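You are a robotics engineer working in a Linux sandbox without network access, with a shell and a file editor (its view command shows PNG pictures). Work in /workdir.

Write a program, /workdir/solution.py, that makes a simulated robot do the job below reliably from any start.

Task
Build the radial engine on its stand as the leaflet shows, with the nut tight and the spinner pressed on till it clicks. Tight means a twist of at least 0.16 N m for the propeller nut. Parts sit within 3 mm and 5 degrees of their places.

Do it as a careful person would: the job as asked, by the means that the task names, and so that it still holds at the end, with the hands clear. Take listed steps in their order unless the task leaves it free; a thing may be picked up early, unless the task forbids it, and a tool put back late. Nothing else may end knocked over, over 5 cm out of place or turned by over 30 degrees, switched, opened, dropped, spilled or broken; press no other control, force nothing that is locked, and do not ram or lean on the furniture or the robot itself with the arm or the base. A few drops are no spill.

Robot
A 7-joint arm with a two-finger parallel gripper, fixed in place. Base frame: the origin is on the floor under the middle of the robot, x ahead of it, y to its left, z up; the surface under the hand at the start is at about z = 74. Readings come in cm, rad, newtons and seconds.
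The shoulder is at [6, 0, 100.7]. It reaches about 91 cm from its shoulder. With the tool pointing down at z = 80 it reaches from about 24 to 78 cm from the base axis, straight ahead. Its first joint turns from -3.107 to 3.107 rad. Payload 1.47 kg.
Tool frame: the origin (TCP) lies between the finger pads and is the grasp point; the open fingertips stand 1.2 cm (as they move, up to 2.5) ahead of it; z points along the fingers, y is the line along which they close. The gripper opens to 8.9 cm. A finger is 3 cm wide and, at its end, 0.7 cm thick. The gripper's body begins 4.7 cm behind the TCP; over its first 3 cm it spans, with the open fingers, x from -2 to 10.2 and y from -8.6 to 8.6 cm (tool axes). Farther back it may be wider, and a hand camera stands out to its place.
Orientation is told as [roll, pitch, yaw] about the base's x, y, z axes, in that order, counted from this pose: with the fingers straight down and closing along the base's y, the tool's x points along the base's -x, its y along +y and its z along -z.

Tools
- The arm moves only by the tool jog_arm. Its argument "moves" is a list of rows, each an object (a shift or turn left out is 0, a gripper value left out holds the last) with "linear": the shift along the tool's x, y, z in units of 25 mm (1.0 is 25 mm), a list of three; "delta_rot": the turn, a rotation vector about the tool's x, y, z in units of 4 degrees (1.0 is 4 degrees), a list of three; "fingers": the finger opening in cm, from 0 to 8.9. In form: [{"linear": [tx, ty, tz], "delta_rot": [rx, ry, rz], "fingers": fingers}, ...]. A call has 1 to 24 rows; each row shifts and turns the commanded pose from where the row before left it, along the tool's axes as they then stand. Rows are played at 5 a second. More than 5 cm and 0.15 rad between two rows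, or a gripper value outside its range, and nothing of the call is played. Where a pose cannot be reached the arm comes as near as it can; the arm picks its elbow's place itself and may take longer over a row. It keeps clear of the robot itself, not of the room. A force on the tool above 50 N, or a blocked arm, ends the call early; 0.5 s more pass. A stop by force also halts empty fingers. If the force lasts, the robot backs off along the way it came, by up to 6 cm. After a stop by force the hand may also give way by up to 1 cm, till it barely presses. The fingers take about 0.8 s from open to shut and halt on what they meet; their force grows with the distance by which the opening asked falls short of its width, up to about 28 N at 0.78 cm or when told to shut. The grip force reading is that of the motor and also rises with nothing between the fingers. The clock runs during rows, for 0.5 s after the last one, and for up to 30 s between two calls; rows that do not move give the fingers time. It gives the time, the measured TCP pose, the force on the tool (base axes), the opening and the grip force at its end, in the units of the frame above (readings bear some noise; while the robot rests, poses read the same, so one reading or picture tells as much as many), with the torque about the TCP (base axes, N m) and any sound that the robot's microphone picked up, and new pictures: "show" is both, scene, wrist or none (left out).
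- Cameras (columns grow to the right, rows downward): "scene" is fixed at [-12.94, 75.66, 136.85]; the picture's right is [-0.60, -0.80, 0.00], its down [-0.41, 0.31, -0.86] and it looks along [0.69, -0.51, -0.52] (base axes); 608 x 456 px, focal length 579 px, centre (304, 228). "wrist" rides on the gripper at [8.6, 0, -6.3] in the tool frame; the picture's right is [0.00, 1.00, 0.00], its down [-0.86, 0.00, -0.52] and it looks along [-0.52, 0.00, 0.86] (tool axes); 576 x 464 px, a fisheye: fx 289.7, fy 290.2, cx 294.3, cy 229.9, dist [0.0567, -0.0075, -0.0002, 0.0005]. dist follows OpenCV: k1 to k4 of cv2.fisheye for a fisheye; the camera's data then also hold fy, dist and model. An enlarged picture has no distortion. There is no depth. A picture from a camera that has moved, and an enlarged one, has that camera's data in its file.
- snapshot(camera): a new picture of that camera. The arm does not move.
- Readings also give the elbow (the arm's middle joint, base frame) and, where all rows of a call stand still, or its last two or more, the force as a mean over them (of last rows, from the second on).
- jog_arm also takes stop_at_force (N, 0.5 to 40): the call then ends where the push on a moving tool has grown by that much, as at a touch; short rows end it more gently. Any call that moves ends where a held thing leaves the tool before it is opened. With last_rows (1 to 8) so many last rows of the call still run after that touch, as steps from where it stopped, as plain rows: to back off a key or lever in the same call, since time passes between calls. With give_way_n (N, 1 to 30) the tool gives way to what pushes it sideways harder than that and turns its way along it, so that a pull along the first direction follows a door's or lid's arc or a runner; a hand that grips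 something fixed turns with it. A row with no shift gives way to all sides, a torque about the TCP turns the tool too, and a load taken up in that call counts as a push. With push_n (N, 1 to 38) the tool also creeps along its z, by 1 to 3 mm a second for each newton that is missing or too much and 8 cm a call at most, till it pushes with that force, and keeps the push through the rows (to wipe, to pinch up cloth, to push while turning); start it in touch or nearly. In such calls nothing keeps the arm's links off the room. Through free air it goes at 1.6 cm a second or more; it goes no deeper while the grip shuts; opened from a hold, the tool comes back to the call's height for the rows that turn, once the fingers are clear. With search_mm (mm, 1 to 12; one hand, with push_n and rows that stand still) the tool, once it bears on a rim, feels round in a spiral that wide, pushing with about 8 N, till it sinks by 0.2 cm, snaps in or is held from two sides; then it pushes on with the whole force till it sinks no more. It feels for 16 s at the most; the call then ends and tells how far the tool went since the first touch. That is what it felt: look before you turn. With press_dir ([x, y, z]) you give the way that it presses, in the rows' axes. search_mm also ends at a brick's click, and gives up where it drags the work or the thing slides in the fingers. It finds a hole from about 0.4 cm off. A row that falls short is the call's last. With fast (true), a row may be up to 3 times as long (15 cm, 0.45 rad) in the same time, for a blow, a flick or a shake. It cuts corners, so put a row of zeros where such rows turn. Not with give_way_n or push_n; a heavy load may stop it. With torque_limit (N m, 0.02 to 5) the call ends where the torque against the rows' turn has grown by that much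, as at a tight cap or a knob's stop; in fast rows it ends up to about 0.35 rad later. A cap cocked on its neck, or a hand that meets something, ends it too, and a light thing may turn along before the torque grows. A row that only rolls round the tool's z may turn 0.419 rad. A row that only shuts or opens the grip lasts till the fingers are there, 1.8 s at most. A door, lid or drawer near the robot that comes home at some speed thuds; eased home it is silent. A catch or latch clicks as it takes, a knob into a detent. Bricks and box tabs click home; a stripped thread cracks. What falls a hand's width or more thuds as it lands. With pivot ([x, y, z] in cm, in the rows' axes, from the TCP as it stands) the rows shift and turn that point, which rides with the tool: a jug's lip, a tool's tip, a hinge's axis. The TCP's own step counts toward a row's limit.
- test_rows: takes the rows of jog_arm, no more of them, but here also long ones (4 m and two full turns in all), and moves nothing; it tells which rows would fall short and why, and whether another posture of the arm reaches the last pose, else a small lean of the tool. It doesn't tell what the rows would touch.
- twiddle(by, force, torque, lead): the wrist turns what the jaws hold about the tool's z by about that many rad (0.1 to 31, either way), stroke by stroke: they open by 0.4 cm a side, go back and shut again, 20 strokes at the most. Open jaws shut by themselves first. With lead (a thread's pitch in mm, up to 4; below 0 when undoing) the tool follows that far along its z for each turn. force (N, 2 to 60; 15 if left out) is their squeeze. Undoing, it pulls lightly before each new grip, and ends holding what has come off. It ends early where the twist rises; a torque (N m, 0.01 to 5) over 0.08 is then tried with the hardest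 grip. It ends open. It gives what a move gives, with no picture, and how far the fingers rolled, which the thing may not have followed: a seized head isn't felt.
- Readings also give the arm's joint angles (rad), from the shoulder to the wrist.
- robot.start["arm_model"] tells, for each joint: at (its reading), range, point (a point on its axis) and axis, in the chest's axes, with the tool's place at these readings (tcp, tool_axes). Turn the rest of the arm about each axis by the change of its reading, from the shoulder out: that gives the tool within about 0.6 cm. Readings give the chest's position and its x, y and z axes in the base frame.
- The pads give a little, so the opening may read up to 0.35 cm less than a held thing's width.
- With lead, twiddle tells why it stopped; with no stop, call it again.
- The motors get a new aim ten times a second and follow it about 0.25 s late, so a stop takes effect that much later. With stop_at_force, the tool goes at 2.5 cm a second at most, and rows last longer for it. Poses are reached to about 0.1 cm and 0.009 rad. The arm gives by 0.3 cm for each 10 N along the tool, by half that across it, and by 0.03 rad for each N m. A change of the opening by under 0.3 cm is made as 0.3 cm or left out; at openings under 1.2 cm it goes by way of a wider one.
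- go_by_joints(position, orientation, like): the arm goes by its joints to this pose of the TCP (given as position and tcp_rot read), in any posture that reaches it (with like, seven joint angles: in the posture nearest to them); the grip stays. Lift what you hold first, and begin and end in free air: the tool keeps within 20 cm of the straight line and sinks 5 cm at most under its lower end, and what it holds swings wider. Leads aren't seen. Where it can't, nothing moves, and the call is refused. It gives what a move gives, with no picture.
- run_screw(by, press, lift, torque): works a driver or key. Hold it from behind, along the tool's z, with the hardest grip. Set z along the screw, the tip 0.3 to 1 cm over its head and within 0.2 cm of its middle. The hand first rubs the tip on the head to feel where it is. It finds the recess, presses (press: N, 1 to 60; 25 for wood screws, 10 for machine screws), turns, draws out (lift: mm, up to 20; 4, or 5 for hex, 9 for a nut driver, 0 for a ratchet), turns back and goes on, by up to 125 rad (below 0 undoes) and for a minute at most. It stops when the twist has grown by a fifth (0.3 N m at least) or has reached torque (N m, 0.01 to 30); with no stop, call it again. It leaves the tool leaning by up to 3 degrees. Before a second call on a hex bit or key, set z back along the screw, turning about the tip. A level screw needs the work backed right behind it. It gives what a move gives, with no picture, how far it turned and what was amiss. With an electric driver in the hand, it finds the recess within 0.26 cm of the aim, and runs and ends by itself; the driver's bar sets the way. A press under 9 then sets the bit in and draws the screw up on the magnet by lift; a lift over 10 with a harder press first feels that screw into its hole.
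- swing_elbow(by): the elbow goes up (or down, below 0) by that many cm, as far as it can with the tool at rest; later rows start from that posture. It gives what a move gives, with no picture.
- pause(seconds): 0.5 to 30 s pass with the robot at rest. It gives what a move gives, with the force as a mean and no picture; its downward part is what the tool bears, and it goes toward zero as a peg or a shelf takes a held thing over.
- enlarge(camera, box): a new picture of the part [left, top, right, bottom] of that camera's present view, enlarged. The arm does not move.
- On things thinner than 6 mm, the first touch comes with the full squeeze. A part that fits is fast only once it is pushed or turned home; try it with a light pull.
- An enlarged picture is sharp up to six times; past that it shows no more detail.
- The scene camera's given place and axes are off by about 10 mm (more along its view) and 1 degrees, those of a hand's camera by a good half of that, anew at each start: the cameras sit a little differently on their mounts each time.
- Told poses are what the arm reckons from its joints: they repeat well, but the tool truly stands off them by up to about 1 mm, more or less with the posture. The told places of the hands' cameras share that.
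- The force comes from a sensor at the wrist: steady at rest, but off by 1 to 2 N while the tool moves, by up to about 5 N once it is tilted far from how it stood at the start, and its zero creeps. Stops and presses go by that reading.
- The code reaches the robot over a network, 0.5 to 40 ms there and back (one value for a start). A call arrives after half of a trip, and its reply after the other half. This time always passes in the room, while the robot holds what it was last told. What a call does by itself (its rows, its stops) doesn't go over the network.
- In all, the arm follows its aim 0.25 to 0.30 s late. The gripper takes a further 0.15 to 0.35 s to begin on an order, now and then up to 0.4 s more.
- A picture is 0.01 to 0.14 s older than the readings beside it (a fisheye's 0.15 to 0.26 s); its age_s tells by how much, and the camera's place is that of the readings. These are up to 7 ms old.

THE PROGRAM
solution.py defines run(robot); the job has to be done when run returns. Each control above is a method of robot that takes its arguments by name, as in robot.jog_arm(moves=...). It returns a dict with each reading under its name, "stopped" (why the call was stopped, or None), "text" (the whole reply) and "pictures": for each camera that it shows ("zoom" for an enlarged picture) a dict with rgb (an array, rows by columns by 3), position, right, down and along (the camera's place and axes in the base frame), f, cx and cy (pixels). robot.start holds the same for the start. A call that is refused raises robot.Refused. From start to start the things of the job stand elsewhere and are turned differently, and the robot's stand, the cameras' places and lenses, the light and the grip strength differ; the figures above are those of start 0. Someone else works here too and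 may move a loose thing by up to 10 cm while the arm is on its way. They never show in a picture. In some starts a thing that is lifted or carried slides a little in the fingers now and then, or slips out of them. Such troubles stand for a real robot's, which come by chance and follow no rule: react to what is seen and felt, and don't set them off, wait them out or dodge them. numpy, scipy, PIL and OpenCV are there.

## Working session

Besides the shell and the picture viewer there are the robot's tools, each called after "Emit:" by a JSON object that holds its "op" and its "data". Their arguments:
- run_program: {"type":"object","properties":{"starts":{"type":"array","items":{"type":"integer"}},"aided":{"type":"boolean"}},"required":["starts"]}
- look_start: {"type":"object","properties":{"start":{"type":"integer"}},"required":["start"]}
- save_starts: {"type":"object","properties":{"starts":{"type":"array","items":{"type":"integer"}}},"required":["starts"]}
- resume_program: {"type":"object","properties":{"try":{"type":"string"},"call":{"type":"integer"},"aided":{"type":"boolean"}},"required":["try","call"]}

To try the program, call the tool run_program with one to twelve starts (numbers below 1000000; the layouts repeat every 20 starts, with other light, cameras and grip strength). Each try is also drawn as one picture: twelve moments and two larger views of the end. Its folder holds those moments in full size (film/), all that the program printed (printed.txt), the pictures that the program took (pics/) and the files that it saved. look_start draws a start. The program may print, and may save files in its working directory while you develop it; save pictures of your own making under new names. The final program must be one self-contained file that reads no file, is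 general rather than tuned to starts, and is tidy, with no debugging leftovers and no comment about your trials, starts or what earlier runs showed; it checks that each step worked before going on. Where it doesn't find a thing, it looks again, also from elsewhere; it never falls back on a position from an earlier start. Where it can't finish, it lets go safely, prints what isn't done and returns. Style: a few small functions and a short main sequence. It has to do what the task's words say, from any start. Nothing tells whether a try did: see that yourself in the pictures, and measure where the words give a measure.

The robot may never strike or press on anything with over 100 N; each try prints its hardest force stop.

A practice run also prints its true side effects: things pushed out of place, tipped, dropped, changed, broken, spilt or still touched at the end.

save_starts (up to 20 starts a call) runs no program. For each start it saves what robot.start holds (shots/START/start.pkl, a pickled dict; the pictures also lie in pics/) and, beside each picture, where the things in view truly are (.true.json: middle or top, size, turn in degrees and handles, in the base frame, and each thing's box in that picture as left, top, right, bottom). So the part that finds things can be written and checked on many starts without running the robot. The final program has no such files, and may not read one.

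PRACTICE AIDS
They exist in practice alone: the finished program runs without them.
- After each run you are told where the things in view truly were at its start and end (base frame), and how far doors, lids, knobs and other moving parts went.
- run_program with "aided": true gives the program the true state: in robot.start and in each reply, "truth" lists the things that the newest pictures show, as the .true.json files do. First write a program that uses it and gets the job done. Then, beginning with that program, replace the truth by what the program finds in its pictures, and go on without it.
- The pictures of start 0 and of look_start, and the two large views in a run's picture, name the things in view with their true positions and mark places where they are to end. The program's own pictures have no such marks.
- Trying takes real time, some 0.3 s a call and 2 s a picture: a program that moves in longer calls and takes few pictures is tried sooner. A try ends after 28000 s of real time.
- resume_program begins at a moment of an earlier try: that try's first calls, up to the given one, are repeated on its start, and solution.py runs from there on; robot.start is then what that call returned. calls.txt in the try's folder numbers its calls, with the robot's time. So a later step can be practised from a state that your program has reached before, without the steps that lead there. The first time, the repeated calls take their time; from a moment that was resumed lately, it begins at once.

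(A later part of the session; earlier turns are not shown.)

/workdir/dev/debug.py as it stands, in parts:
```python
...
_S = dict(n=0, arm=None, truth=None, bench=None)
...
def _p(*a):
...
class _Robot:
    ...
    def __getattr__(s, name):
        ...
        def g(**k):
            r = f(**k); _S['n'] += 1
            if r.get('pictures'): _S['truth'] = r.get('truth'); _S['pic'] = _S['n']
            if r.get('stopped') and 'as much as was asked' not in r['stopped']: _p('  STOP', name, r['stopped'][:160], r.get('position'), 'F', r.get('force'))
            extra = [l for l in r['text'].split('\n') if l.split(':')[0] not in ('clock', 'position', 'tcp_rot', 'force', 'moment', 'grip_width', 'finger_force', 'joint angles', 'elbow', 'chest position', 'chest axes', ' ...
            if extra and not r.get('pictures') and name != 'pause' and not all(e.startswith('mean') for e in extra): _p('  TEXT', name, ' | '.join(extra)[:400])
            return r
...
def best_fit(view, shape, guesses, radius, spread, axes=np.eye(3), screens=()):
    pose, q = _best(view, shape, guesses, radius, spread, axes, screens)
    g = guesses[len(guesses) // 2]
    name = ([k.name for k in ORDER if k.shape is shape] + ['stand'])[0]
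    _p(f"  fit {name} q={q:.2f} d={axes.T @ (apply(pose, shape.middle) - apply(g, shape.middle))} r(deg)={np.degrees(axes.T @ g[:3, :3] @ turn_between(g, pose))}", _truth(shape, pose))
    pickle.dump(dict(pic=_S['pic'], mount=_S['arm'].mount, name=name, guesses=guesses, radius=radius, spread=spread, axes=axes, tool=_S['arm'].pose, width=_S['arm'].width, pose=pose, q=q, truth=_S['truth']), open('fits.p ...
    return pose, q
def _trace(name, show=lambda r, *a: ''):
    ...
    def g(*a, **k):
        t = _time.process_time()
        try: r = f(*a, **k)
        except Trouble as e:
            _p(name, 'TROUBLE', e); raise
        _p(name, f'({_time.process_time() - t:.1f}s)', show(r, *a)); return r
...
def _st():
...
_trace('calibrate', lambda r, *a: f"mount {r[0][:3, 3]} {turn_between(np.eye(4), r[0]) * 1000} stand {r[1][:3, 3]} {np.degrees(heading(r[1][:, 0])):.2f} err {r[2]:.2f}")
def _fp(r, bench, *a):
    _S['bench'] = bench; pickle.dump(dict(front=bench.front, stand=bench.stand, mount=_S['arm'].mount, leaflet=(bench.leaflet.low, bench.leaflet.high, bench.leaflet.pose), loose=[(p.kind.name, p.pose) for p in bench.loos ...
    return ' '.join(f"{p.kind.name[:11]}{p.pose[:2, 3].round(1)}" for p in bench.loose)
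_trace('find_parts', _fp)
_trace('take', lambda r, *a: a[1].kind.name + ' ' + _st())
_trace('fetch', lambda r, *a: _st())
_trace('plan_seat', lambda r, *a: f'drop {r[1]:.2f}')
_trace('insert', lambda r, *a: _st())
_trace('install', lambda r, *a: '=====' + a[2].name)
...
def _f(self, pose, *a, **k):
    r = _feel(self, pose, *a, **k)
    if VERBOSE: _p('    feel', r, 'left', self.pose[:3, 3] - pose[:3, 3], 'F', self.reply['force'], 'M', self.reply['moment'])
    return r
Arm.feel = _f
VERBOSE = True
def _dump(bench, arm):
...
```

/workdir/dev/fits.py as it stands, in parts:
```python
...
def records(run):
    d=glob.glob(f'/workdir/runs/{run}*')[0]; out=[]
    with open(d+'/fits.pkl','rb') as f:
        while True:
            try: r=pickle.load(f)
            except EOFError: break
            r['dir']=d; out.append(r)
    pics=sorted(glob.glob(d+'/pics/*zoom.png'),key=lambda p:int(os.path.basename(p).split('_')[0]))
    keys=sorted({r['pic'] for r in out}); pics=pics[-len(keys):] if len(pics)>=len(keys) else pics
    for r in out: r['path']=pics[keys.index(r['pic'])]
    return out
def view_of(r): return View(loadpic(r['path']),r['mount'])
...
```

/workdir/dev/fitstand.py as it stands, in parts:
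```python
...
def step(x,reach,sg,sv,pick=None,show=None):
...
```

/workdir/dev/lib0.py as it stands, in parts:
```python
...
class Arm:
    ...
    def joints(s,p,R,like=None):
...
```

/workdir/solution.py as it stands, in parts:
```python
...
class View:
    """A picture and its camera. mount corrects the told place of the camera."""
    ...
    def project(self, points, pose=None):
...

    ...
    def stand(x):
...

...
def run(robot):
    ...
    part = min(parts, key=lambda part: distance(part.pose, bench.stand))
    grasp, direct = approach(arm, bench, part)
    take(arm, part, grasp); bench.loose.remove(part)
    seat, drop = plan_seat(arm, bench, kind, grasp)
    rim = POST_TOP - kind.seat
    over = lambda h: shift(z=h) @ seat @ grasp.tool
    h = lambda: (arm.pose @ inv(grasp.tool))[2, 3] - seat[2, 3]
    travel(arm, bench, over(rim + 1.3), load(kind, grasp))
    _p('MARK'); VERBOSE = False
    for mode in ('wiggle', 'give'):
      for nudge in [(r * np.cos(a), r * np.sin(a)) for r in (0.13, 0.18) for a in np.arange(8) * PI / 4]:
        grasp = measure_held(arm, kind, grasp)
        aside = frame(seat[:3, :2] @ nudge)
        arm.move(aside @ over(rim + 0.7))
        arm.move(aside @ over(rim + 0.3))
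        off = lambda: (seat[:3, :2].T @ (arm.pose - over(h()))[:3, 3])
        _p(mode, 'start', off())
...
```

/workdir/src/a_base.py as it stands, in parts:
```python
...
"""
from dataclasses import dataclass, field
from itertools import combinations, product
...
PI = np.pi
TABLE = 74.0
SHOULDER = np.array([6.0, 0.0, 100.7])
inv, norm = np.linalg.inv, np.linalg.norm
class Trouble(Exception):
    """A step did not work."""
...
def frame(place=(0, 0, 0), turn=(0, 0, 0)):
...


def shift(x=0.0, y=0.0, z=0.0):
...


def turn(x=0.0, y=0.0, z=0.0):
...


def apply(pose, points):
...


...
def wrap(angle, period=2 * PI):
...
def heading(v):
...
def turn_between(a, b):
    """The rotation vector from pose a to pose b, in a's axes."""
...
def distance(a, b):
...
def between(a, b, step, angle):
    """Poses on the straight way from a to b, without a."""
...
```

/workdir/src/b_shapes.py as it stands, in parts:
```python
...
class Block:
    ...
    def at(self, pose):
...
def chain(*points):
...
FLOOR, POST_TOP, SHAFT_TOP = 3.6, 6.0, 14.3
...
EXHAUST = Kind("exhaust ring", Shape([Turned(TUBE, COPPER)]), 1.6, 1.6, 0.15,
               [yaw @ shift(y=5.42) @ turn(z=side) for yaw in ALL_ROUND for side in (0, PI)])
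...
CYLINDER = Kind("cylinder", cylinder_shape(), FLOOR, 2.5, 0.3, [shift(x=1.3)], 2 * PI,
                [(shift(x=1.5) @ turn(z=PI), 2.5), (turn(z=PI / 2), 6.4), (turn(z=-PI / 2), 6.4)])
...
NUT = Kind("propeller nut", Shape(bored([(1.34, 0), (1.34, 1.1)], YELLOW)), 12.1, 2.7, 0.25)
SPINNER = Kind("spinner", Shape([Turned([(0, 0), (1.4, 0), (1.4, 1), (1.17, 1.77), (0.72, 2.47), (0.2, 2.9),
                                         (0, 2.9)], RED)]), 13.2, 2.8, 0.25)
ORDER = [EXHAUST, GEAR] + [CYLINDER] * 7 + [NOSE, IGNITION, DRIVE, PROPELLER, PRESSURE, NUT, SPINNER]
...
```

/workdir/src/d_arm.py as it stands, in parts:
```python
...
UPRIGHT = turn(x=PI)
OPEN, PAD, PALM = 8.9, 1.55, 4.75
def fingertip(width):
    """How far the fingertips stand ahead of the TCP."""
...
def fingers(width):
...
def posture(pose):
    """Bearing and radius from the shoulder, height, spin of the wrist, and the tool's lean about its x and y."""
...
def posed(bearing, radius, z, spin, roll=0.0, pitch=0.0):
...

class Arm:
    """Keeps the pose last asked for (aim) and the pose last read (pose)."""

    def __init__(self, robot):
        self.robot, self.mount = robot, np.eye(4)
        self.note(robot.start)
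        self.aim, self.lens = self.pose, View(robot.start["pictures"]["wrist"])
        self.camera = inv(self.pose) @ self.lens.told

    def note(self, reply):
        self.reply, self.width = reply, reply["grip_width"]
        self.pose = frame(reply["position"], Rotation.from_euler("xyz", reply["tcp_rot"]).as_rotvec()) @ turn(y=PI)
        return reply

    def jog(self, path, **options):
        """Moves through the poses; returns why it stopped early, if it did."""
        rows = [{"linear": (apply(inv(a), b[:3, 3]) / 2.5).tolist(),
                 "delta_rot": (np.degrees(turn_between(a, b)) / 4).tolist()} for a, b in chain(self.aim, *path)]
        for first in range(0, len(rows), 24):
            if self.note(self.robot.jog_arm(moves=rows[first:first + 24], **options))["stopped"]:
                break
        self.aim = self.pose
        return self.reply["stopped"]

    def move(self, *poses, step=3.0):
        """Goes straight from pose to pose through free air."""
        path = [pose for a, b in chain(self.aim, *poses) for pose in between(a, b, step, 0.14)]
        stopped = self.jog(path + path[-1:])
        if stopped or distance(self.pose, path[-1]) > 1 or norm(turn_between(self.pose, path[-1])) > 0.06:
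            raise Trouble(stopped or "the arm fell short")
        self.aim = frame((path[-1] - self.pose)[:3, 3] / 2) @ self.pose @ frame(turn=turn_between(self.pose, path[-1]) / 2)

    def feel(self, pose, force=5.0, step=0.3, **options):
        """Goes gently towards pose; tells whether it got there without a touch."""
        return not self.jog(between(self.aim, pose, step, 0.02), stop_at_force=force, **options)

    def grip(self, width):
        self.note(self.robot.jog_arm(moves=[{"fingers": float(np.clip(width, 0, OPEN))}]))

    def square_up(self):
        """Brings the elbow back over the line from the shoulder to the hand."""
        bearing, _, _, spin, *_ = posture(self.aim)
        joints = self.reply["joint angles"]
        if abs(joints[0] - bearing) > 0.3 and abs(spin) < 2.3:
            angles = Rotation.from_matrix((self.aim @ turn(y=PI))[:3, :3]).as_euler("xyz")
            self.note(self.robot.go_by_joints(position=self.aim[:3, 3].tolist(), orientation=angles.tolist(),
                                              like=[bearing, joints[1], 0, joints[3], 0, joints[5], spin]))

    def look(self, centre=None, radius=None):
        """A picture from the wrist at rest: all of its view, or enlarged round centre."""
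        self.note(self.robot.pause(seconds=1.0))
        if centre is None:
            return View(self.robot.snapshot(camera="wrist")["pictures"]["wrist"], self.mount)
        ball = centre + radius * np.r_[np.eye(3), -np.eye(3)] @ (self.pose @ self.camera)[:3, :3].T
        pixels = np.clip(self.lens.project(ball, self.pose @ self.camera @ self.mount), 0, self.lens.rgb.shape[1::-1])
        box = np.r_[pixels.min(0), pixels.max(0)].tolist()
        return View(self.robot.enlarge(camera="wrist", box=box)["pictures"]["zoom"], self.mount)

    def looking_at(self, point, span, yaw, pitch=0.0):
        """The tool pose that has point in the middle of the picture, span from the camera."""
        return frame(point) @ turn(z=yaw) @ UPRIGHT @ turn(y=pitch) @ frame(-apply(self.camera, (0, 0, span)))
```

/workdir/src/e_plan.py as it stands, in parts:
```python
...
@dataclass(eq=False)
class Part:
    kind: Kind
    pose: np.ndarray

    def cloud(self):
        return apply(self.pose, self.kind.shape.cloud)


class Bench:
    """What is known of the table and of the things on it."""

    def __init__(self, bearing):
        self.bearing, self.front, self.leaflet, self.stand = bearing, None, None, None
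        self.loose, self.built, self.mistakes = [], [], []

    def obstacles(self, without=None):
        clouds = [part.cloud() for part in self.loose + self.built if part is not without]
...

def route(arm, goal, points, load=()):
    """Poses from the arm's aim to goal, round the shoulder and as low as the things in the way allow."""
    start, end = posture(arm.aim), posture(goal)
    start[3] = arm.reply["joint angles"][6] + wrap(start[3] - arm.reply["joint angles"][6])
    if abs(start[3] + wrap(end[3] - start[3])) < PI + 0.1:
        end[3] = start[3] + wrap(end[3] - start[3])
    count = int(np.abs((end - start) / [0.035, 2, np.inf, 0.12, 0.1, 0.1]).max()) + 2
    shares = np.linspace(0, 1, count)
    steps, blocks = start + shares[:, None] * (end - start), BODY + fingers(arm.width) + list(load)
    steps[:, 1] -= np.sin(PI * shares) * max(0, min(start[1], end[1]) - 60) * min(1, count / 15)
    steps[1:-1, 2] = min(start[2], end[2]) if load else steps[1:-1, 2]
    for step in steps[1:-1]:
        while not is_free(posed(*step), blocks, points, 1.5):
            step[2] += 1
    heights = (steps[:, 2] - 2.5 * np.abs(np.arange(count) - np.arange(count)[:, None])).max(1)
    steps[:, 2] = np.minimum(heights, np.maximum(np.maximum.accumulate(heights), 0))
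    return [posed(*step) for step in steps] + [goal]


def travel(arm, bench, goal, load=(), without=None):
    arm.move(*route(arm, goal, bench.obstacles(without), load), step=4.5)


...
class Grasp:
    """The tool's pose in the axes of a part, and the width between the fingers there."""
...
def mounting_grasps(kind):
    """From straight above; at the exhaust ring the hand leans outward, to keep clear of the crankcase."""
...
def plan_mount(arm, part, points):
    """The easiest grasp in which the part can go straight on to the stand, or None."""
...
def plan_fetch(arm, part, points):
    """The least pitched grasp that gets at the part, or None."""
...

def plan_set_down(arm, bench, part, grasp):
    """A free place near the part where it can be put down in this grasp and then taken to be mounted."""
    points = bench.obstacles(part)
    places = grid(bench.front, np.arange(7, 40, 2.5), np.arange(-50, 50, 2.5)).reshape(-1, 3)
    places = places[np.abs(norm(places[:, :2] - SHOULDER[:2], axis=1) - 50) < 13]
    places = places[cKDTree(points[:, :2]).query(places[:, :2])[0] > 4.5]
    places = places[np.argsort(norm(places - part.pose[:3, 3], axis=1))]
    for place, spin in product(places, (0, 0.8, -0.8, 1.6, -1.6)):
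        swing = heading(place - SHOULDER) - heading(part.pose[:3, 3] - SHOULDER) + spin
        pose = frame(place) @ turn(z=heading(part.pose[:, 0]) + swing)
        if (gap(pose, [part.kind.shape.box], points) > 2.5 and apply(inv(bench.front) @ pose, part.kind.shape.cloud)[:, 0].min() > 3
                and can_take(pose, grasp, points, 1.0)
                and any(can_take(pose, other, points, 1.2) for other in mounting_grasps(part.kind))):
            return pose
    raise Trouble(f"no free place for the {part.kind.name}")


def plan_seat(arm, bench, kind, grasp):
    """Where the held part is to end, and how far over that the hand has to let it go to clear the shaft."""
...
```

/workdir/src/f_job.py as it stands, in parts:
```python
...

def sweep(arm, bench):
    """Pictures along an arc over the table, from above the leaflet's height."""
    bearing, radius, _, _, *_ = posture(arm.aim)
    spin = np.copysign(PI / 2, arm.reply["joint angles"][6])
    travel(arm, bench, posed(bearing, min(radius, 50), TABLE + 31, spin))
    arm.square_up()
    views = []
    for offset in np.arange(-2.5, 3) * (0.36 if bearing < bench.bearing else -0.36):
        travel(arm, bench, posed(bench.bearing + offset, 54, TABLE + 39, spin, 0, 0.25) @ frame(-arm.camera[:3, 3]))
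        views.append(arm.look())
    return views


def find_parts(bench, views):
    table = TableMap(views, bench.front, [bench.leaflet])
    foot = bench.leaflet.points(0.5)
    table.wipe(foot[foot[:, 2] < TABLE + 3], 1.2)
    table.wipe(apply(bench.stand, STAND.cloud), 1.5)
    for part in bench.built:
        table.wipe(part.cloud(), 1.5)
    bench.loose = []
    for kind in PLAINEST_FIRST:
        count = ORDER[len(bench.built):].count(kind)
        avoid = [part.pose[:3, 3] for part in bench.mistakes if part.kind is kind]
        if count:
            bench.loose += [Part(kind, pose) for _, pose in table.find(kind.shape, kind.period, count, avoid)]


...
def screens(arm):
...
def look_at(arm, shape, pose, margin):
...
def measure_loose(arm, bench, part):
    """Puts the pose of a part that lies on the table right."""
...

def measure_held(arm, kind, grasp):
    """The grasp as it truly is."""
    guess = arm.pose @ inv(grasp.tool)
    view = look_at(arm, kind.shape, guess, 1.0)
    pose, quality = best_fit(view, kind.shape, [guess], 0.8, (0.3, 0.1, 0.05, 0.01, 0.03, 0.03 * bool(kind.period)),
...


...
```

```bash
cd /workdir && python - <<'EOF'
import re
p='src/d_arm.py'; s=open(p).read()
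a=s.index('class Arm:')
s=s[:a]+'''class Arm:
    """Keeps the pose last asked for (aim) and the pose last read (pose)."""

    def __init__(self, robot):
        self.robot, self.mount = robot, np.eye(4)
        self.note(robot.start)
        self.lens = View(robot.start["pictures"]["wrist"])
        self.camera = inv(self.pose) @ self.lens.told

    def note(self, reply):
        self.reply, self.width, self.joints = reply, reply["grip_width"], reply["joint angles"]
        self.pose = frame(reply["position"], Rotation.from_euler("xyz", reply["tcp_rot"]).as_rotvec()) @ turn(y=PI)
        self.aim = self.pose

    def call(self, control, **arguments):
        try:
            return getattr(self.robot, control)(**arguments)
        except self.robot.Refused as refusal:
            raise Trouble(f"{control} was refused: {refusal}") from None

    def act(self, control, **arguments):
        """Uses a control; returns why it stopped early, if it did."""
        self.note(self.call(control, **arguments))
        return self.reply["stopped"]

    def jog(self, path, **options):
        rows = [{"linear": (apply(inv(a), b[:3, 3]) / 2.5).tolist(),
                 "delta_rot": (np.degrees(turn_between(a, b)) / 4).tolist()} for a, b in chain(self.aim, *path)]
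        for first in range(0, len(rows), 24):
            if self.act("jog_arm", moves=rows[first:first + 24], **options):
                break
        return self.reply["stopped"]

    def move(self, *poses, step=3.0):
        """Goes straight from pose to pose through free air."""
        goal = poses[-1]
        stopped = self.jog([pose for a, b in chain(self.aim, *poses) for pose in between(a, b, step, 0.14)] + [goal])
        if stopped or distance(self.pose, goal) > 1 or norm(turn_between(self.pose, goal)) > 0.06:
            raise Trouble(stopped or "the arm fell short")
        self.aim = frame((goal - self.pose)[:3, 3] / 2) @ self.pose @ frame(turn=turn_between(self.pose, goal) / 2)

    def feel(self, pose, force=5.0, step=0.3, **options):
        """Goes gently towards pose; tells whether it got there without a touch."""
        return not self.jog(between(self.aim, pose, step, 0.02), stop_at_force=force, **options)

    def grip(self, width):
        self.act("jog_arm", moves=[{"fingers": float(np.clip(width, 0, OPEN))}])

    def holds(self):
        return self.width > 0.8 and self.reply["finger_force"] > 8

    def look(self, centre=None, radius=None):
        """A picture from the wrist at rest: all of its view, or enlarged round centre."""
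        self.act("pause", seconds=1.0)
        if centre is None:
            return View(self.call("snapshot", camera="wrist")["pictures"]["wrist"], self.mount)
        ball = centre + radius * np.r_[np.eye(3), -np.eye(3)] @ (self.pose @ self.camera)[:3, :3].T
        pixels = np.clip(self.lens.project(ball, self.pose @ self.camera @ self.mount), 0, self.lens.rgb.shape[1::-1])
        box = np.r_[pixels.min(0), pixels.max(0)].tolist()
        return View(self.call("enlarge", camera="wrist", box=box)["pictures"]["zoom"], self.mount)

    def looking_at(self, point, span, yaw, pitch=0.0):
        """The tool pose that has point in the middle of the picture, span from the camera."""
        return frame(point) @ turn(z=yaw) @ UPRIGHT @ turn(y=pitch) @ frame(-apply(self.camera, (0, 0, span)))


'''
open(p,'w').write(s)

p='src/e_plan.py'; s=open(p).read()
s=s.replace('''    start[3] = arm.reply["joint angles"][6] + wrap(start[3] - arm.reply["joint angles"][6])''','''    start[3] = arm.joints[6] + wrap(start[3] - arm.joints[6])''')
s=s.replace('''    heights = (steps[:, 2] - 2.5 * np.abs(np.arange(count) - np.arange(count)[:, None])).max(1)
    steps[:, 2] = np.minimum(heights, np.maximum(np.maximum.accumulate(heights), 0))
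''','''    steps[:, 2] = (steps[:, 2] - 2.5 * np.abs(np.arange(count) - np.arange(count)[:, None])).max(1)
''')
s=s.replace('''        self.loose, self.built, self.mistakes = [], [], []
''','''        self.loose, self.built, self.mistakes = [], [], []
        self.held, self.sweeps = None, 0
''')
s=s.replace('''class Part:
    kind: Kind
    pose: np.ndarray

    def cloud(self):
        return apply(self.pose, self.kind.shape.cloud)
''','''class Part:
    kind: Kind
    pose: np.ndarray
    grasp: "Grasp" = None

    def cloud(self):
        return apply(self.pose, self.kind.shape.cloud)

    def load(self):
        """The room that the part takes up while it is held, in the tool's axes."""
        return [self.kind.shape.box.at(inv(self.grasp.tool))]
''')
s=s.replace('''def travel(arm, bench, goal, load=(), without=None):
    arm.move(*route(arm, goal, bench.obstacles(without), load), step=4.5)
''','''def travel(arm, bench, goal):
    arm.move(*route(arm, goal, bench.obstacles(), bench.held.load() if bench.held else []), step=4.5)
''')
s=s.replace("def route(arm, goal, points, load=()):","def route(arm, goal, points, load):").replace("fingers(arm.width) + list(load)","fingers(arm.width) + load")
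s=s.replace("def plan_set_down(arm, bench, part, grasp):","def plan_set_down(bench, part, grasp):")
open(p,'w').write(s)

p='src/b_shapes.py'; s=open(p).read()
s=s.replace("RED)]), 13.2, 2.8, 0.25)","RED)]), 13.33, 2.8, 0.25)")
open(p,'w').write(s)

p='src/f_job.py'; s=open(p).read()
a=s.index('def sweep('); b=s.index('def find_parts')
s=s[:a]+'''def withdraw(arm, bench):
    """Takes the hand above the leaflet's height, and the elbow over the line from the shoulder to it."""
    bearing, radius, *_ = posture(arm.aim)
    spin = np.copysign(PI / 2, arm.joints[6])
    goal = posed(bearing, min(radius, 48), TABLE + 31, spin)
    travel(arm, bench, goal)
    if abs(arm.joints[0] - bearing) > 0.3:
        angles = Rotation.from_matrix((goal @ turn(y=PI))[:3, :3]).as_euler("xyz")
        arm.act("go_by_joints", position=goal[:3, 3].tolist(), orientation=angles.tolist(),
                like=[bearing, 0, 0, 1.8, 0, 1.3, spin])


def sweep(arm, bench):
    """Pictures along an arc over the table; another arc each time."""
    withdraw(arm, bench)
    bearing, _, _, spin, *_ = posture(arm.aim)
    radius, bench.sweeps, views = (54, 50, 57)[bench.sweeps % 3], bench.sweeps + 1, []
    for offset in np.arange(-2.5, 3) * (0.36 if bearing < bench.bearing else -0.36):
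        eye = posed(bench.bearing + offset, radius, TABLE + 39, spin, 0, 0.25)
        travel(arm, bench, eye @ frame(-arm.camera[:3, 3]))
        views.append(arm.look())
    return views


'''+s[b:]
a=s.index('def measure_held(')
s=s[:a]+'''def measure_held(arm, part):
    """Puts the grasp right: the part may have slid or swung between the pads."""
    kind, guess = part.kind, arm.pose @ inv(part.grasp.tool)
    pads = arm.pose @ shift(z=fingertip(arm.width) - 1)
    guesses = [pads @ turn(y=swing) @ inv(pads) @ guess for swing in np.linspace(-0.6, 0.6, 25)]
    pose, quality = best_fit(look_at(arm, kind.shape, guess, 1.5), kind.shape, guesses, 1.2,
                             (0.3, 0.1, 0.3, 0.01, 0.15, 0.03 * bool(kind.period)), arm.pose[:3, :3], screens(arm))
    if quality < 0.35 or not arm.holds():
        raise Trouble(f"the {kind.name} is not in the hand as it should be")
    part.grasp = Grasp(inv(pose) @ arm.pose, part.grasp.width)


def measure_placed(arm, kind, guess):
    """The pose of a part that has been let go on the stand."""
    pose, quality = best_fit(look_at(arm, kind.shape, guess, 1.5), kind.shape, [guess], 0.8,
                             (0.2, 0.2, 0.2, 0.03, 0.03, 0.03 * bool(kind.period)), screens=screens(arm))
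    if quality < 0.35:
        raise Trouble(f"the {kind.name} is not to be seen in its place")
    return pose


# ---------------------------------------------------------------- handling

LIFT = 4.2
THREAD_PITCH_MM, TWIST = 1.25, 0.25


def approach(arm, bench, part):
    """Comes over the part and measures it; returns a grasp, and whether it serves for mounting."""
    for attempt in range(4):
        points = bench.obstacles(part)
        grasp = plan_mount(arm, part, points)
        direct, grasp = grasp is not None, grasp or plan_fetch(arm, part, points)
        if grasp is None:
            break
        hover = part.pose @ grasp.tool @ shift(z=-8)
        if attempt and distance(hover, arm.aim) < 2.5 and norm(turn_between(hover, arm.aim)) < 0.3:
            arm.move(hover)
            return grasp, direct
        travel(arm, bench, hover)
        arm.grip(OPEN)
        measure_loose(arm, bench, part)
    raise Trouble(f"the hand cannot get at the {part.kind.name}")


def take(arm, bench, part, grasp):
    tool = part.pose @ grasp.tool
    arm.grip(grasp.opening)
    arm.move(tool @ shift(z=-4.5), step=2)
    if not arm.feel(tool, 6, 0.45):
        raise Trouble(f"the fingers met something on the way to the {part.kind.name}")
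    arm.grip(0)
    if abs(arm.width - grasp.width + 0.15) > 0.4:
        raise Trouble(f"the {part.kind.name} was missed")
    bench.loose.remove(part)
    bench.held, part.grasp = part, grasp
    arm.move(shift(z=1) @ tool, shift(z=LIFT) @ tool, step=1)


def let_go(arm, bench, room):
    """Opens the fingers by room on each side and draws them off."""
    arm.grip(arm.width + 2 * room)
    bench.held = None
    arm.move(arm.aim @ shift(z=-3), step=1)


def set_down(arm, bench, part, place):
    tool = place @ part.grasp.tool
    travel(arm, bench, shift(z=LIFT) @ tool)
    arm.feel(shift(z=-0.1) @ tool, 4)
    if arm.pose[2, 3] > tool[2, 3] + 1 or not arm.holds():
        raise Trouble(f"the {part.kind.name} could not be put down")
    let_go(arm, bench, 0.8)
    part.pose = place
    bench.loose.append(part)
    arm.move(tool @ shift(z=-8))


def pick(arm, bench, kind):
    """Takes a part of that kind in a grasp for mounting, if need be by way of a better place on the table."""
    parts = [part for part in bench.loose if part.kind is kind]
    if not parts:
        raise Trouble(f"no {kind.name} in sight")
    part = min(parts, key=lambda part: distance(part.pose, bench.stand))
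    for _ in range(3):
        grasp, direct = approach(arm, bench, part)
        place = None if direct else plan_set_down(bench, part, grasp)
        take(arm, bench, part, grasp)
        if direct:
            return part
        set_down(arm, bench, part, place)
    raise Trouble(f"the {kind.name} cannot be taken from above")


def height(arm, part):
    """How far the held part is above part.pose."""
    return (arm.pose @ inv(part.grasp.tool))[2, 3] - part.pose[2, 3]


def sink(arm, part, goal, step=0.15, aside=(0, 0)):
    """Lowers the held part to the height goal, giving way sideways where it rubs; tells whether it got there."""
    options, stalls = {}, 0
    while stalls < 3:
        before = height(arm, part)
        if before < goal + 0.12 or arm.feel(shift(*aside, goal - before) @ arm.aim, 5.5, step, **options):
            return True
        if not arm.holds():
            raise Trouble(f"the {part.kind.name} slipped out")
        options, aside, stalls = {"give_way_n": 1}, (0, 0), stalls + (before - height(arm, part) < 0.03)
    return height(arm, part) < goal + 0.3


def enter(arm, bench, part, rim, depth, aside=(0, 0)):
    """Brings the held part over its place and by depth past the height rim, where it meets the shaft or the slot."""
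    def over(height, nudge=(0, 0)):
        return shift(*np.add(aside, nudge), height) @ part.pose @ part.grasp.tool

    travel(arm, bench, over(rim + 1.3))
    for nudge in [(0, 0)] * 2 + [(0.15 * np.cos(a), 0.15 * np.sin(a)) for a in np.arange(6) * 2.4]:
        measure_held(arm, part)
        arm.move(over(rim + 0.7, nudge))
        arm.move(over(rim + 0.3, nudge))
        if click_on(arm, part) if part.kind is SPINNER else sink(arm, part, rim - depth):
            return
        arm.move(shift(z=rim + 0.5 - height(arm, part)) @ arm.aim, over(rim + 1.3), step=0.5)
    raise Trouble(f"the {part.kind.name} does not go in")


def click_on(arm, part):
    """Presses the spinner on; tells whether it clicked and went home."""
    arm.feel(shift(z=-height(arm, part)) @ arm.aim, 4, 0.15)
    for force in (15, 20, 26):
        arm.jog([arm.aim] * 8, push_n=force)
        if "heard:" in arm.reply["text"]:
            return height(arm, part) < 0.3
    return False


def tighten(arm, bench, part):
    """Screws the nut down until it bears with the twist."""
    for _ in range(8):
        stopped = arm.act("twiddle", by=14, lead=THREAD_PITCH_MM, torque=TWIST)
        bench.held = None
        above = measure_placed(arm, NUT, shift(z=height(arm, part)) @ part.pose)[2, 3] - part.pose[2, 3]
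        if stopped and "torque asked" in stopped and above < 0.2:
            return
        tool = shift(z=above) @ part.pose @ mounting_grasps(NUT)[0].tool
        tool = posed(*posture(tool)[:3], 0.5)
        arm.move(shift(z=0.6) @ tool)
        arm.move(tool)
        part.grasp = Grasp(inv(shift(z=above) @ part.pose) @ tool, NUT.width)
    raise Trouble("the nut does not get tight")


def mount(arm, bench, part):
    """Puts the held part in its place and draws the hand off."""
    kind = part.kind
    part.pose, drop = plan_seat(arm, bench, kind, part.grasp)
    rim = (POST_TOP if kind is CYLINDER else SHAFT_TOP) - kind.seat
    outward = -2 * (part.pose @ part.grasp.tool)[:2, 2] * (kind is EXHAUST)
    enter(arm, bench, part, rim, 0.9, outward)
    if kind is NUT:
        arm.feel(part.pose @ part.grasp.tool, 5, 0.15)
        tighten(arm, bench, part)
    elif kind is not SPINNER:
        if not (sink(arm, part, drop + 2, 0.5) and sink(arm, part, drop + 0.4, 0.3, -outward)):
            raise Trouble(f"the {kind.name} sticks")
        sink(arm, part, drop - 0.1)
    let_go(arm, bench, 0.25)
    arm.move(shift(z=5 if kind is CYLINDER else max(3, TABLE + SHAFT_TOP + 4 - arm.aim[2, 3])) @ arm.aim)
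    arm.grip(OPEN)


def install(arm, bench, kind):
    if abs(arm.joints[0] - posture(arm.aim)[0]) > 0.8:
        withdraw(arm, bench)
    part = pick(arm, bench, kind)
    mount(arm, bench, part)
    pose = measure_placed(arm, kind, part.pose)
    if distance(pose, part.pose) > 0.3 or norm(turn_between(pose, part.pose)) > 0.085:
        raise Trouble(f"the {kind.name} does not sit right")
    bench.built.append(part)


def clear_hand(arm, bench):
    """Puts down what the hand holds, and gets the hand into free air."""
    part = bench.held
    if part is None or not arm.holds():
        let_go(arm, bench, 0.4)
        arm.move(shift(z=6) @ arm.aim)
        return
    if distance(arm.pose, bench.stand @ shift(z=10)) < 14:
        arm.feel(shift(z=max(0, TABLE + SHAFT_TOP + 4 - arm.pose[2, 3])) @ arm.aim, 15)
    now = arm.pose @ inv(part.grasp.tool)
    part.pose = shift(*now[:2, 3], TABLE) @ turn(z=heading(now[:, 0]))
    set_down(arm, bench, part, plan_set_down(bench, part, part.grasp))


def persist(arm, bench, step, *arguments):
    """Does a step; after trouble it empties the hand, takes stock anew and tries again."""
    for attempt in range(6):
        try:
            if attempt:
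                clear_hand(arm, bench)
            if attempt and step is install:
                find_parts(bench, sweep(arm, bench))
            return step(arm, bench, *arguments)
        except Trouble as trouble:
            print(f"Trouble: {trouble}")
    raise Trouble("too many tries")


def run(robot):
    arm = Arm(robot)
    scene = View(robot.start["pictures"]["scene"])
    sight = scene.pose[:3, 2]
    bench = Bench(heading(scene.eye + sight * (TABLE - scene.eye[2]) / sight[2] - SHOULDER))
    try:
        persist(arm, bench, get_to_know)
        for kind in ORDER:
            persist(arm, bench, install, kind)
        print("The engine is built.")
    except Trouble:
        print("Not mounted:", ", ".join(kind.name for kind in ORDER[len(bench.built):]))
    with suppress(Trouble):
        if bench.held:
            clear_hand(arm, bench)
    with suppress(Trouble):
        withdraw(arm, bench)
'''
open(p,'w').write(s)
p='src/a_base.py'; s=open(p).read()
s=s.replace("from dataclasses import","from contextlib import suppress\nfrom dataclasses import")
open(p,'w').write(s)

p='dev/debug.py'; s=open(p).read()
s=s.replace("_trace('take', lambda r, *a: a[1].kind.name + ' ' + _st())\n_trace('fetch', lambda r, *a: _st())","_trace('take', lambda r, *a: a[2].kind.name + ' ' + _st())\n_trace('set_down', lambda r, *a: _st())\n_trace('clear_hand', lambda r, *a: _st())\n_trace('withdraw', lambda r, *a: _st())\n_trace('sink', lambda r, *a: f'{r} goal {a[2]:.2f} h {height(a[0], a[1]):.2f}')\n_trace('tighten')\n_trace('click_on', lambda r, *a: f'{r} h {height(a[0], a[1]):.2f}')")
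s=s.replace("_trace('insert', lambda r, *a: _st())","_trace('enter', lambda r, *a: _st())")
s=s.replace("if VERBOSE: _p(","if VERBOSE or not r: _p(").replace("VERBOSE = True","VERBOSE = False")
s=s.replace("            _p(name, 'TROUBLE', e); raise","            if not hasattr(e, 'told'):\n                e.told = 1; _p(name, 'TROUBLE', e, _st())\n            raise")
s=s.replace("def _fp(r, bench, *a):\n","def _fp(r, bench, *a):\n    _p('  TRUTH', ' '.join(f\"{t['name'][-9:]}{t['centre']}/{t.get('tilt')}\" for t in _S.get('seen', {}).values()))\n")
s=s.replace("            if r.get('pictures'): _S['truth'] = r.get('truth'); _S['pic'] = _S['n']\n","""            if r.get('pictures'): _S['truth'] = r.get('truth'); _S['pic'] = _S['n']; _S['npic'] = _S.get('npic', 0) + 1
            if name == 'go_by_joints' or name == 'enlarge': _S['seen'] = {}
            if name == 'snapshot': _S.setdefault('seen', {}).update({(t['name'], *np.round(t['centre'])): t for t in r.get('truth') or []})
""")
s=s.replace("pickle.dump(dict(pic=_S['pic'],","pickle.dump(dict(pic=_S['pic'], npic=_S['npic'],")
open(p,'w').write(s)

p='dev/fits.py'; s=open(p).read()
s=s.replace("    for r in out: r['path']=pics[keys.index(r['pic'])]\n","""    every=sorted(glob.glob(d+'/pics/*.png'),key=lambda p:int(os.path.basename(p).split('_')[0])); every=[p for p in every if not os.path.basename(p).startswith('000_')]
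    for r in out: r['path']=every[r['npic']-1] if 'npic' in r else pics[keys.index(r['pic'])]
""")
open(p,'w').write(s)
EOF
ls runs/012_start0/pics | head -20; bash dev/build.sh dev/debug.py; python -m pyflakes solution.py 2>/dev/null | head; python -c "import ast;ast.parse(open('solution.py').read())"
```

```text
000_scene.json
000_scene.png
000_wrist.json
000_wrist.png
006_wrist.json
006_wrist.png
010_wrist.json
010_wrist.png
013_wrist.json
013_wrist.png
017_wrist.json
017_wrist.png
021_wrist.json
021_wrist.png
024_wrist.json
024_wrist.png
029_zoom.json
029_zoom.png
033_zoom.json
033_zoom.png
```

Emit:
{"op": "run_program", "data": {"starts": [1,2,3,4], "aided": true}}

```text
start 1: the program ran to its end; ended at 909 s after 479 calls; force stops 0; side effects: none; picture: runs/019_start1/film.png
truly, at the start (base frame, cm): exhaust ring middle [23.6, -49.2, 74.7], turned -74.0 degrees; cam gear middle [39.7, -23.7, 75.7], turned 79.0 degrees; nose case middle [8.1, -45.2, 75.5], turned -133.0 degrees; ignition ring middle [14.8, -25.6, 74.5], turned 63.0 degrees; drive washer middle [12.4, -36.1, 74.5], turned -33.0 degrees; two-blade propeller middle [52.4, -21.2, 74.6], turned -134.0 degrees; pressure washer middle [-1.2, -47.4, 74.4], turned -27.0 degrees; engine cylinder middle [26.3, -18.8, 75.2], turned 40.0 degrees; engine cylinder middle [48.6, -13.7, 75.2], turned 31.0 degrees; engine cylinder middle [37.8, -15.2, 75.2], turned -21.0 degrees; engine cylinder middle [45.6, -3.3, 75.2], turned 15.0 degrees; engine cylinder middle [34.5, -7.6, 75.2], turned 14.0 degrees; engine cylinder middle [69.2, -25.8, 75.2], turned 176.0 degrees; engine cylinder middle [60.4, -3.7, 75.2], turned -148.0 degrees; propeller nut middle [29.2, -66.0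, 74.5], turned 60.0 degrees; spinner middle [17.2, -66.5, 75.4], turned -101.0 degrees
truly, at the end (base frame, cm): exhaust ring middle [29.7, -29.9, 76.3], turned -44.0 degrees; nose case middle [29.7, -29.7, 81.5], turned -104.0 degrees; ignition ring middle [29.7, -29.7, 81.3], turned 80.0 degrees; drive washer middle [29.7, -29.7, 83.5], turned -3.0 degrees; two-blade propeller middle [29.7, -29.7, 84.6], turned -136.0 degrees; pressure washer middle [29.7, -29.7, 85.7], turned 17.0 degrees; engine cylinder middle [35.4, -29.1, 78.7], turned 6.0 degrees; engine cylinder middle [32.8, -24.8, 78.7], turned 58.0 degrees; engine cylinder middle [33.8, -33.8, 78.7], turned -45.0 degrees; engine cylinder middle [24.8, -32.8, 78.7], turned -148.0 degrees; engine cylinder middle [29.1, -35.5, 78.7], turned -96.0 degrees; engine cylinder middle [24.2, -27.8, 78.7], turned 161.0 degrees; engine cylinder middle [27.8, -24.2, 78.7], turned 109.0 degrees; propeller nut middle [29.7, -29.7, 86.7], turned 75.0 degrees; spinner middle [29.7, -29.7, 88.8], turned -66.0 degrees; crankcase stand middle [29.7, -29.7, 81.1], turned -135.0 degrees
The engine is built.

start 2: the program ran to its end; ended at 1032 s after 556 calls; force stops 0; side effects: none; picture: runs/019_start2/film.png
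truly, at the start (base frame, cm): exhaust ring middle [57.3, 9.5, 74.7], turned -89.0 degrees; cam gear middle [38.7, -17.9, 75.7], turned -90.0 degrees; nose case middle [60.8, -19.0, 75.5], turned 32.0 degrees; ignition ring middle [61.2, -1.8, 74.5], turned -88.0 degrees; drive washer middle [48.6, -12.9, 74.5], turned -17.0 degrees; two-blade propeller middle [62.6, 55.5, 74.6], turned 9.0 degrees; pressure washer middle [47.9, -6.8, 74.4], turned 170.0 degrees; engine cylinder middle [63.8, 20.0, 75.2], turned -149.0 degrees; engine cylinder middle [64.5, 39.7, 75.2], turned -54.0 degrees; engine cylinder middle [43.7, 51.1, 75.2], turned 105.0 degrees; engine cylinder middle [41.8, 61.5, 75.2], turned -30.0 degrees; engine cylinder middle [53.4, 37.1, 75.2], turned 141.0 degrees; engine cylinder middle [40.0, 42.2, 75.2], turned 180.0 degrees; engine cylinder middle [52.8, 67.9, 75.2], turned 32.0 degrees; propeller nut middle [38.8, 20.0, 74.5], turned -105.0 degrees; spinner middle [38.7, 14.3, 75.4], turned -153.0 degrees
truly, at the end (base frame, cm): exhaust ring middle [52.0, 25.0, 76.3], turned -88.0 degrees; nose case middle [52.0, 25.0, 81.5], turned 75.0 degrees; ignition ring middle [52.0, 25.0, 81.3], turned -59.0 degrees; drive washer middle [52.0, 25.0, 83.5], turned 28.0 degrees; two-blade propeller middle [52.0, 25.1, 84.6], turned 88.0 degrees; pressure washer middle [52.0, 25.1, 85.7], turned -146.0 degrees; engine cylinder middle [55.6, 20.5, 78.7], turned -51.0 degrees; engine cylinder middle [57.8, 25.0, 78.7], turned 0.0 degrees; engine cylinder middle [55.6, 29.5, 78.7], turned 51.0 degrees; engine cylinder middle [50.7, 19.4, 78.7], turned -103.0 degrees; engine cylinder middle [50.7, 30.7, 78.7], turned 103.0 degrees; engine cylinder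 middle [46.8, 27.5, 78.7], turned 154.0 degrees; engine cylinder middle [46.8, 22.5, 78.7], turned -154.0 degrees; propeller nut middle [52.0, 25.0, 86.7], turned -105.0 degrees; spinner middle [52.0, 25.0, 88.8], turned -153.0 degrees; crankcase stand middle [52.0, 25.0, 81.1], turned -90.0 degrees
Trouble: the cylinder was missed
The engine is built.

start 3: the program ran to its end; ended at 206 s after 126 calls; force stops 0; side effects: none; picture: runs/019_start3/film.png
truly, at the start (base frame, cm): exhaust ring middle [42.3, 36.3, 74.7], turned -42.0 degrees; cam gear middle [11.3, 42.5, 75.7], turned 98.0 degrees; nose case middle [27.8, 30.4, 75.5], turned -41.0 degrees; ignition ring middle [57.7, 10.7, 74.5], turned -30.0 degrees; drive washer middle [40.6, 21.2, 74.5], turned -176.0 degrees; two-blade propeller middle [14.4, 79.4, 74.6], turned 139.0 degrees; pressure washer middle [63.6, 25.3, 74.4], turned -126.0 degrees; engine cylinder middle [27.5, 63.3, 75.2], turned 79.0 degrees; engine cylinder middle [16.5, 36.9, 75.2], turned 122.0 degrees; engine cylinder middle [9.1, 68.0, 75.2], turned 28.0 degrees; engine cylinder middle [9.5, 52.6, 75.2], turned 73.0 degrees; engine cylinder middle [6.1, 58.8, 75.2], turned -145.0 degrees; engine cylinder middle [-1.6, 64.8, 75.2], turned 85.0 degrees; engine cylinder middle [1.6, 77.1, 75.2], turned -28.0 degrees; propeller nut middle [42.1, 14.8, 74.5], turned 96.0 degrees; spinner middle [49.0, 45.6, 75.4], turned 87.0 degrees
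truly, at the end (base frame, cm): exhaust ring middle [41.5, 36.2, 74.7], turned -43.0 degrees; cam gear middle [11.3, 42.5, 75.7], turned 98.0 degrees; nose case middle [27.8, 30.4, 75.5], turned -41.0 degrees; ignition ring middle [57.7, 10.7, 74.5], turned -30.0 degrees; drive washer middle [40.6, 21.2, 74.5], turned -176.0 degrees; two-blade propeller middle [14.4, 79.4, 74.6], turned 139.0 degrees; pressure washer middle [63.6, 25.3, 74.4], turned -126.0 degrees; engine cylinder middle [27.5, 63.3, 75.2], turned 79.0 degrees; engine cylinder middle [16.5, 36.9, 75.2], turned 122.0 degrees; engine cylinder middle [9.1, 68.0, 75.2], turned 28.0 degrees; engine cylinder middle [9.5, 52.6, 75.2], turned 73.0 degrees; engine cylinder middle [6.1, 58.8, 75.2], turned -145.0 degrees; engine cylinder middle [-1.6, 64.8, 75.2], turned 85.0 degrees; engine cylinder middle [1.6, 77.1, 75.2], turned -28.0 degrees; propeller nut middle [42.1, 14.8, 74.5], turned 96.0 degrees; spinner middle [49.0, 45.6, 75.4], turned 87.0 degrees
Trouble: the exhaust ring cannot be taken from above
Trouble: go_by_joints was refused: it found no way there; nothing moved
Trouble: go_by_joints was refused: it found no way there; nothing moved
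Trouble: go_by_joints was refused: it found no way there; nothing moved
Trouble: go_by_joints was refused: it found no way there; nothing moved
Trouble: go_by_joints was refused: it found no way there; nothing moved
Not mounted: exhaust ring, cam gear, cylinder, cylinder, cylinder, cylinder, cylinder, cylinder, cylinder, nose case, ignition ring, drive washer, propeller, pressure washer, propeller nut, spinner

start 4: the program ran to its end; ended at 643 s after 367 calls; force stops 0; side effects: none; picture: runs/019_start4/film.png
truly, at the start (base frame, cm): exhaust ring middle [75.5, -19.1, 74.7], turned -158.0 degrees; cam gear middle [51.9, 4.7, 75.7], turned 44.0 degrees; nose case middle [57.7, -9.5, 75.5], turned -110.0 degrees; ignition ring middle [62.4, 2.5, 74.5], turned 105.0 degrees; drive washer middle [54.4, 30.1, 74.5], turned 162.0 degrees; two-blade propeller middle [70.9, 43.1, 74.6], turned -92.0 degrees; pressure washer middle [66.4, -6.9, 74.4], turned 121.0 degrees; engine cylinder middle [46.2, 26.0, 75.2], turned -68.0 degrees; engine cylinder middle [60.1, 37.4, 75.2], turned 119.0 degrees; engine cylinder middle [51.7, 49.0, 75.2], turned 63.0 degrees; engine cylinder middle [48.5, 39.3, 75.2], turned -120.0 degrees; engine cylinder middle [65.8, 34.8, 75.2], turned -88.0 degrees; engine cylinder middle [53.5, 62.9, 75.2], turned -115.0 degrees; engine cylinder middle [63.6, 54.2, 75.2], turned 132.0 degrees; propeller nut middle [45.4, -7.3, 74.5], turned 176.0 degrees; spinner middle [48.4, -15.1, 75.4], turned 172.0 degrees
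truly, at the end (base frame, cm): exhaust ring middle [61.9, 20.2, 76.3], turned -119.0 degrees; cam gear middle [62.0, 20.0, 79.3], turned 50.0 degrees; nose case middle [57.7, -9.5, 75.5], turned -110.0 degrees; ignition ring middle [62.4, 2.5, 74.5], turned 105.0 degrees; drive washer middle [54.4, 30.1, 74.5], turned 162.0 degrees; two-blade propeller middle [70.9, 43.1, 74.6], turned -92.0 degrees; pressure washer middle [66.4, -6.9, 74.4], turned 121.0 degrees; engine cylinder middle [60.7, 14.4, 78.7], turned -103.0 degrees; engine cylinder middle [60.7, 25.7, 78.7], turned 103.0 degrees; engine cylinder middle [65.6, 24.5, 78.7], turned 51.0 degrees; engine cylinder middle [67.8, 20.0, 78.7], turned 0.0 degrees; engine cylinder middle [65.6, 15.5, 78.7], turned -51.0 degrees; engine cylinder middle [53.5, 62.9, 75.2], turned -115.0 degrees; engine cylinder middle [67.1, 61.6, 75.2], turned 130.0 degrees; propeller nut middle [45.4, -7.3, 74.5], turned 176.0 degrees; spinner middle [48.4, -15.1, 75.4], turned 172.0 degrees
Trouble: the cylinder was missed
Trouble: the hand cannot get at the cylinder
Trouble: the hand cannot get at the cylinder
Trouble: the hand cannot get at the cylinder
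Trouble: the hand cannot get at the cylinder
Trouble: the hand cannot get at the cylinder
Not mounted: cylinder, cylinder, nose case, ignition ring, drive washer, propeller, pressure washer, propeller nut, spinner
```

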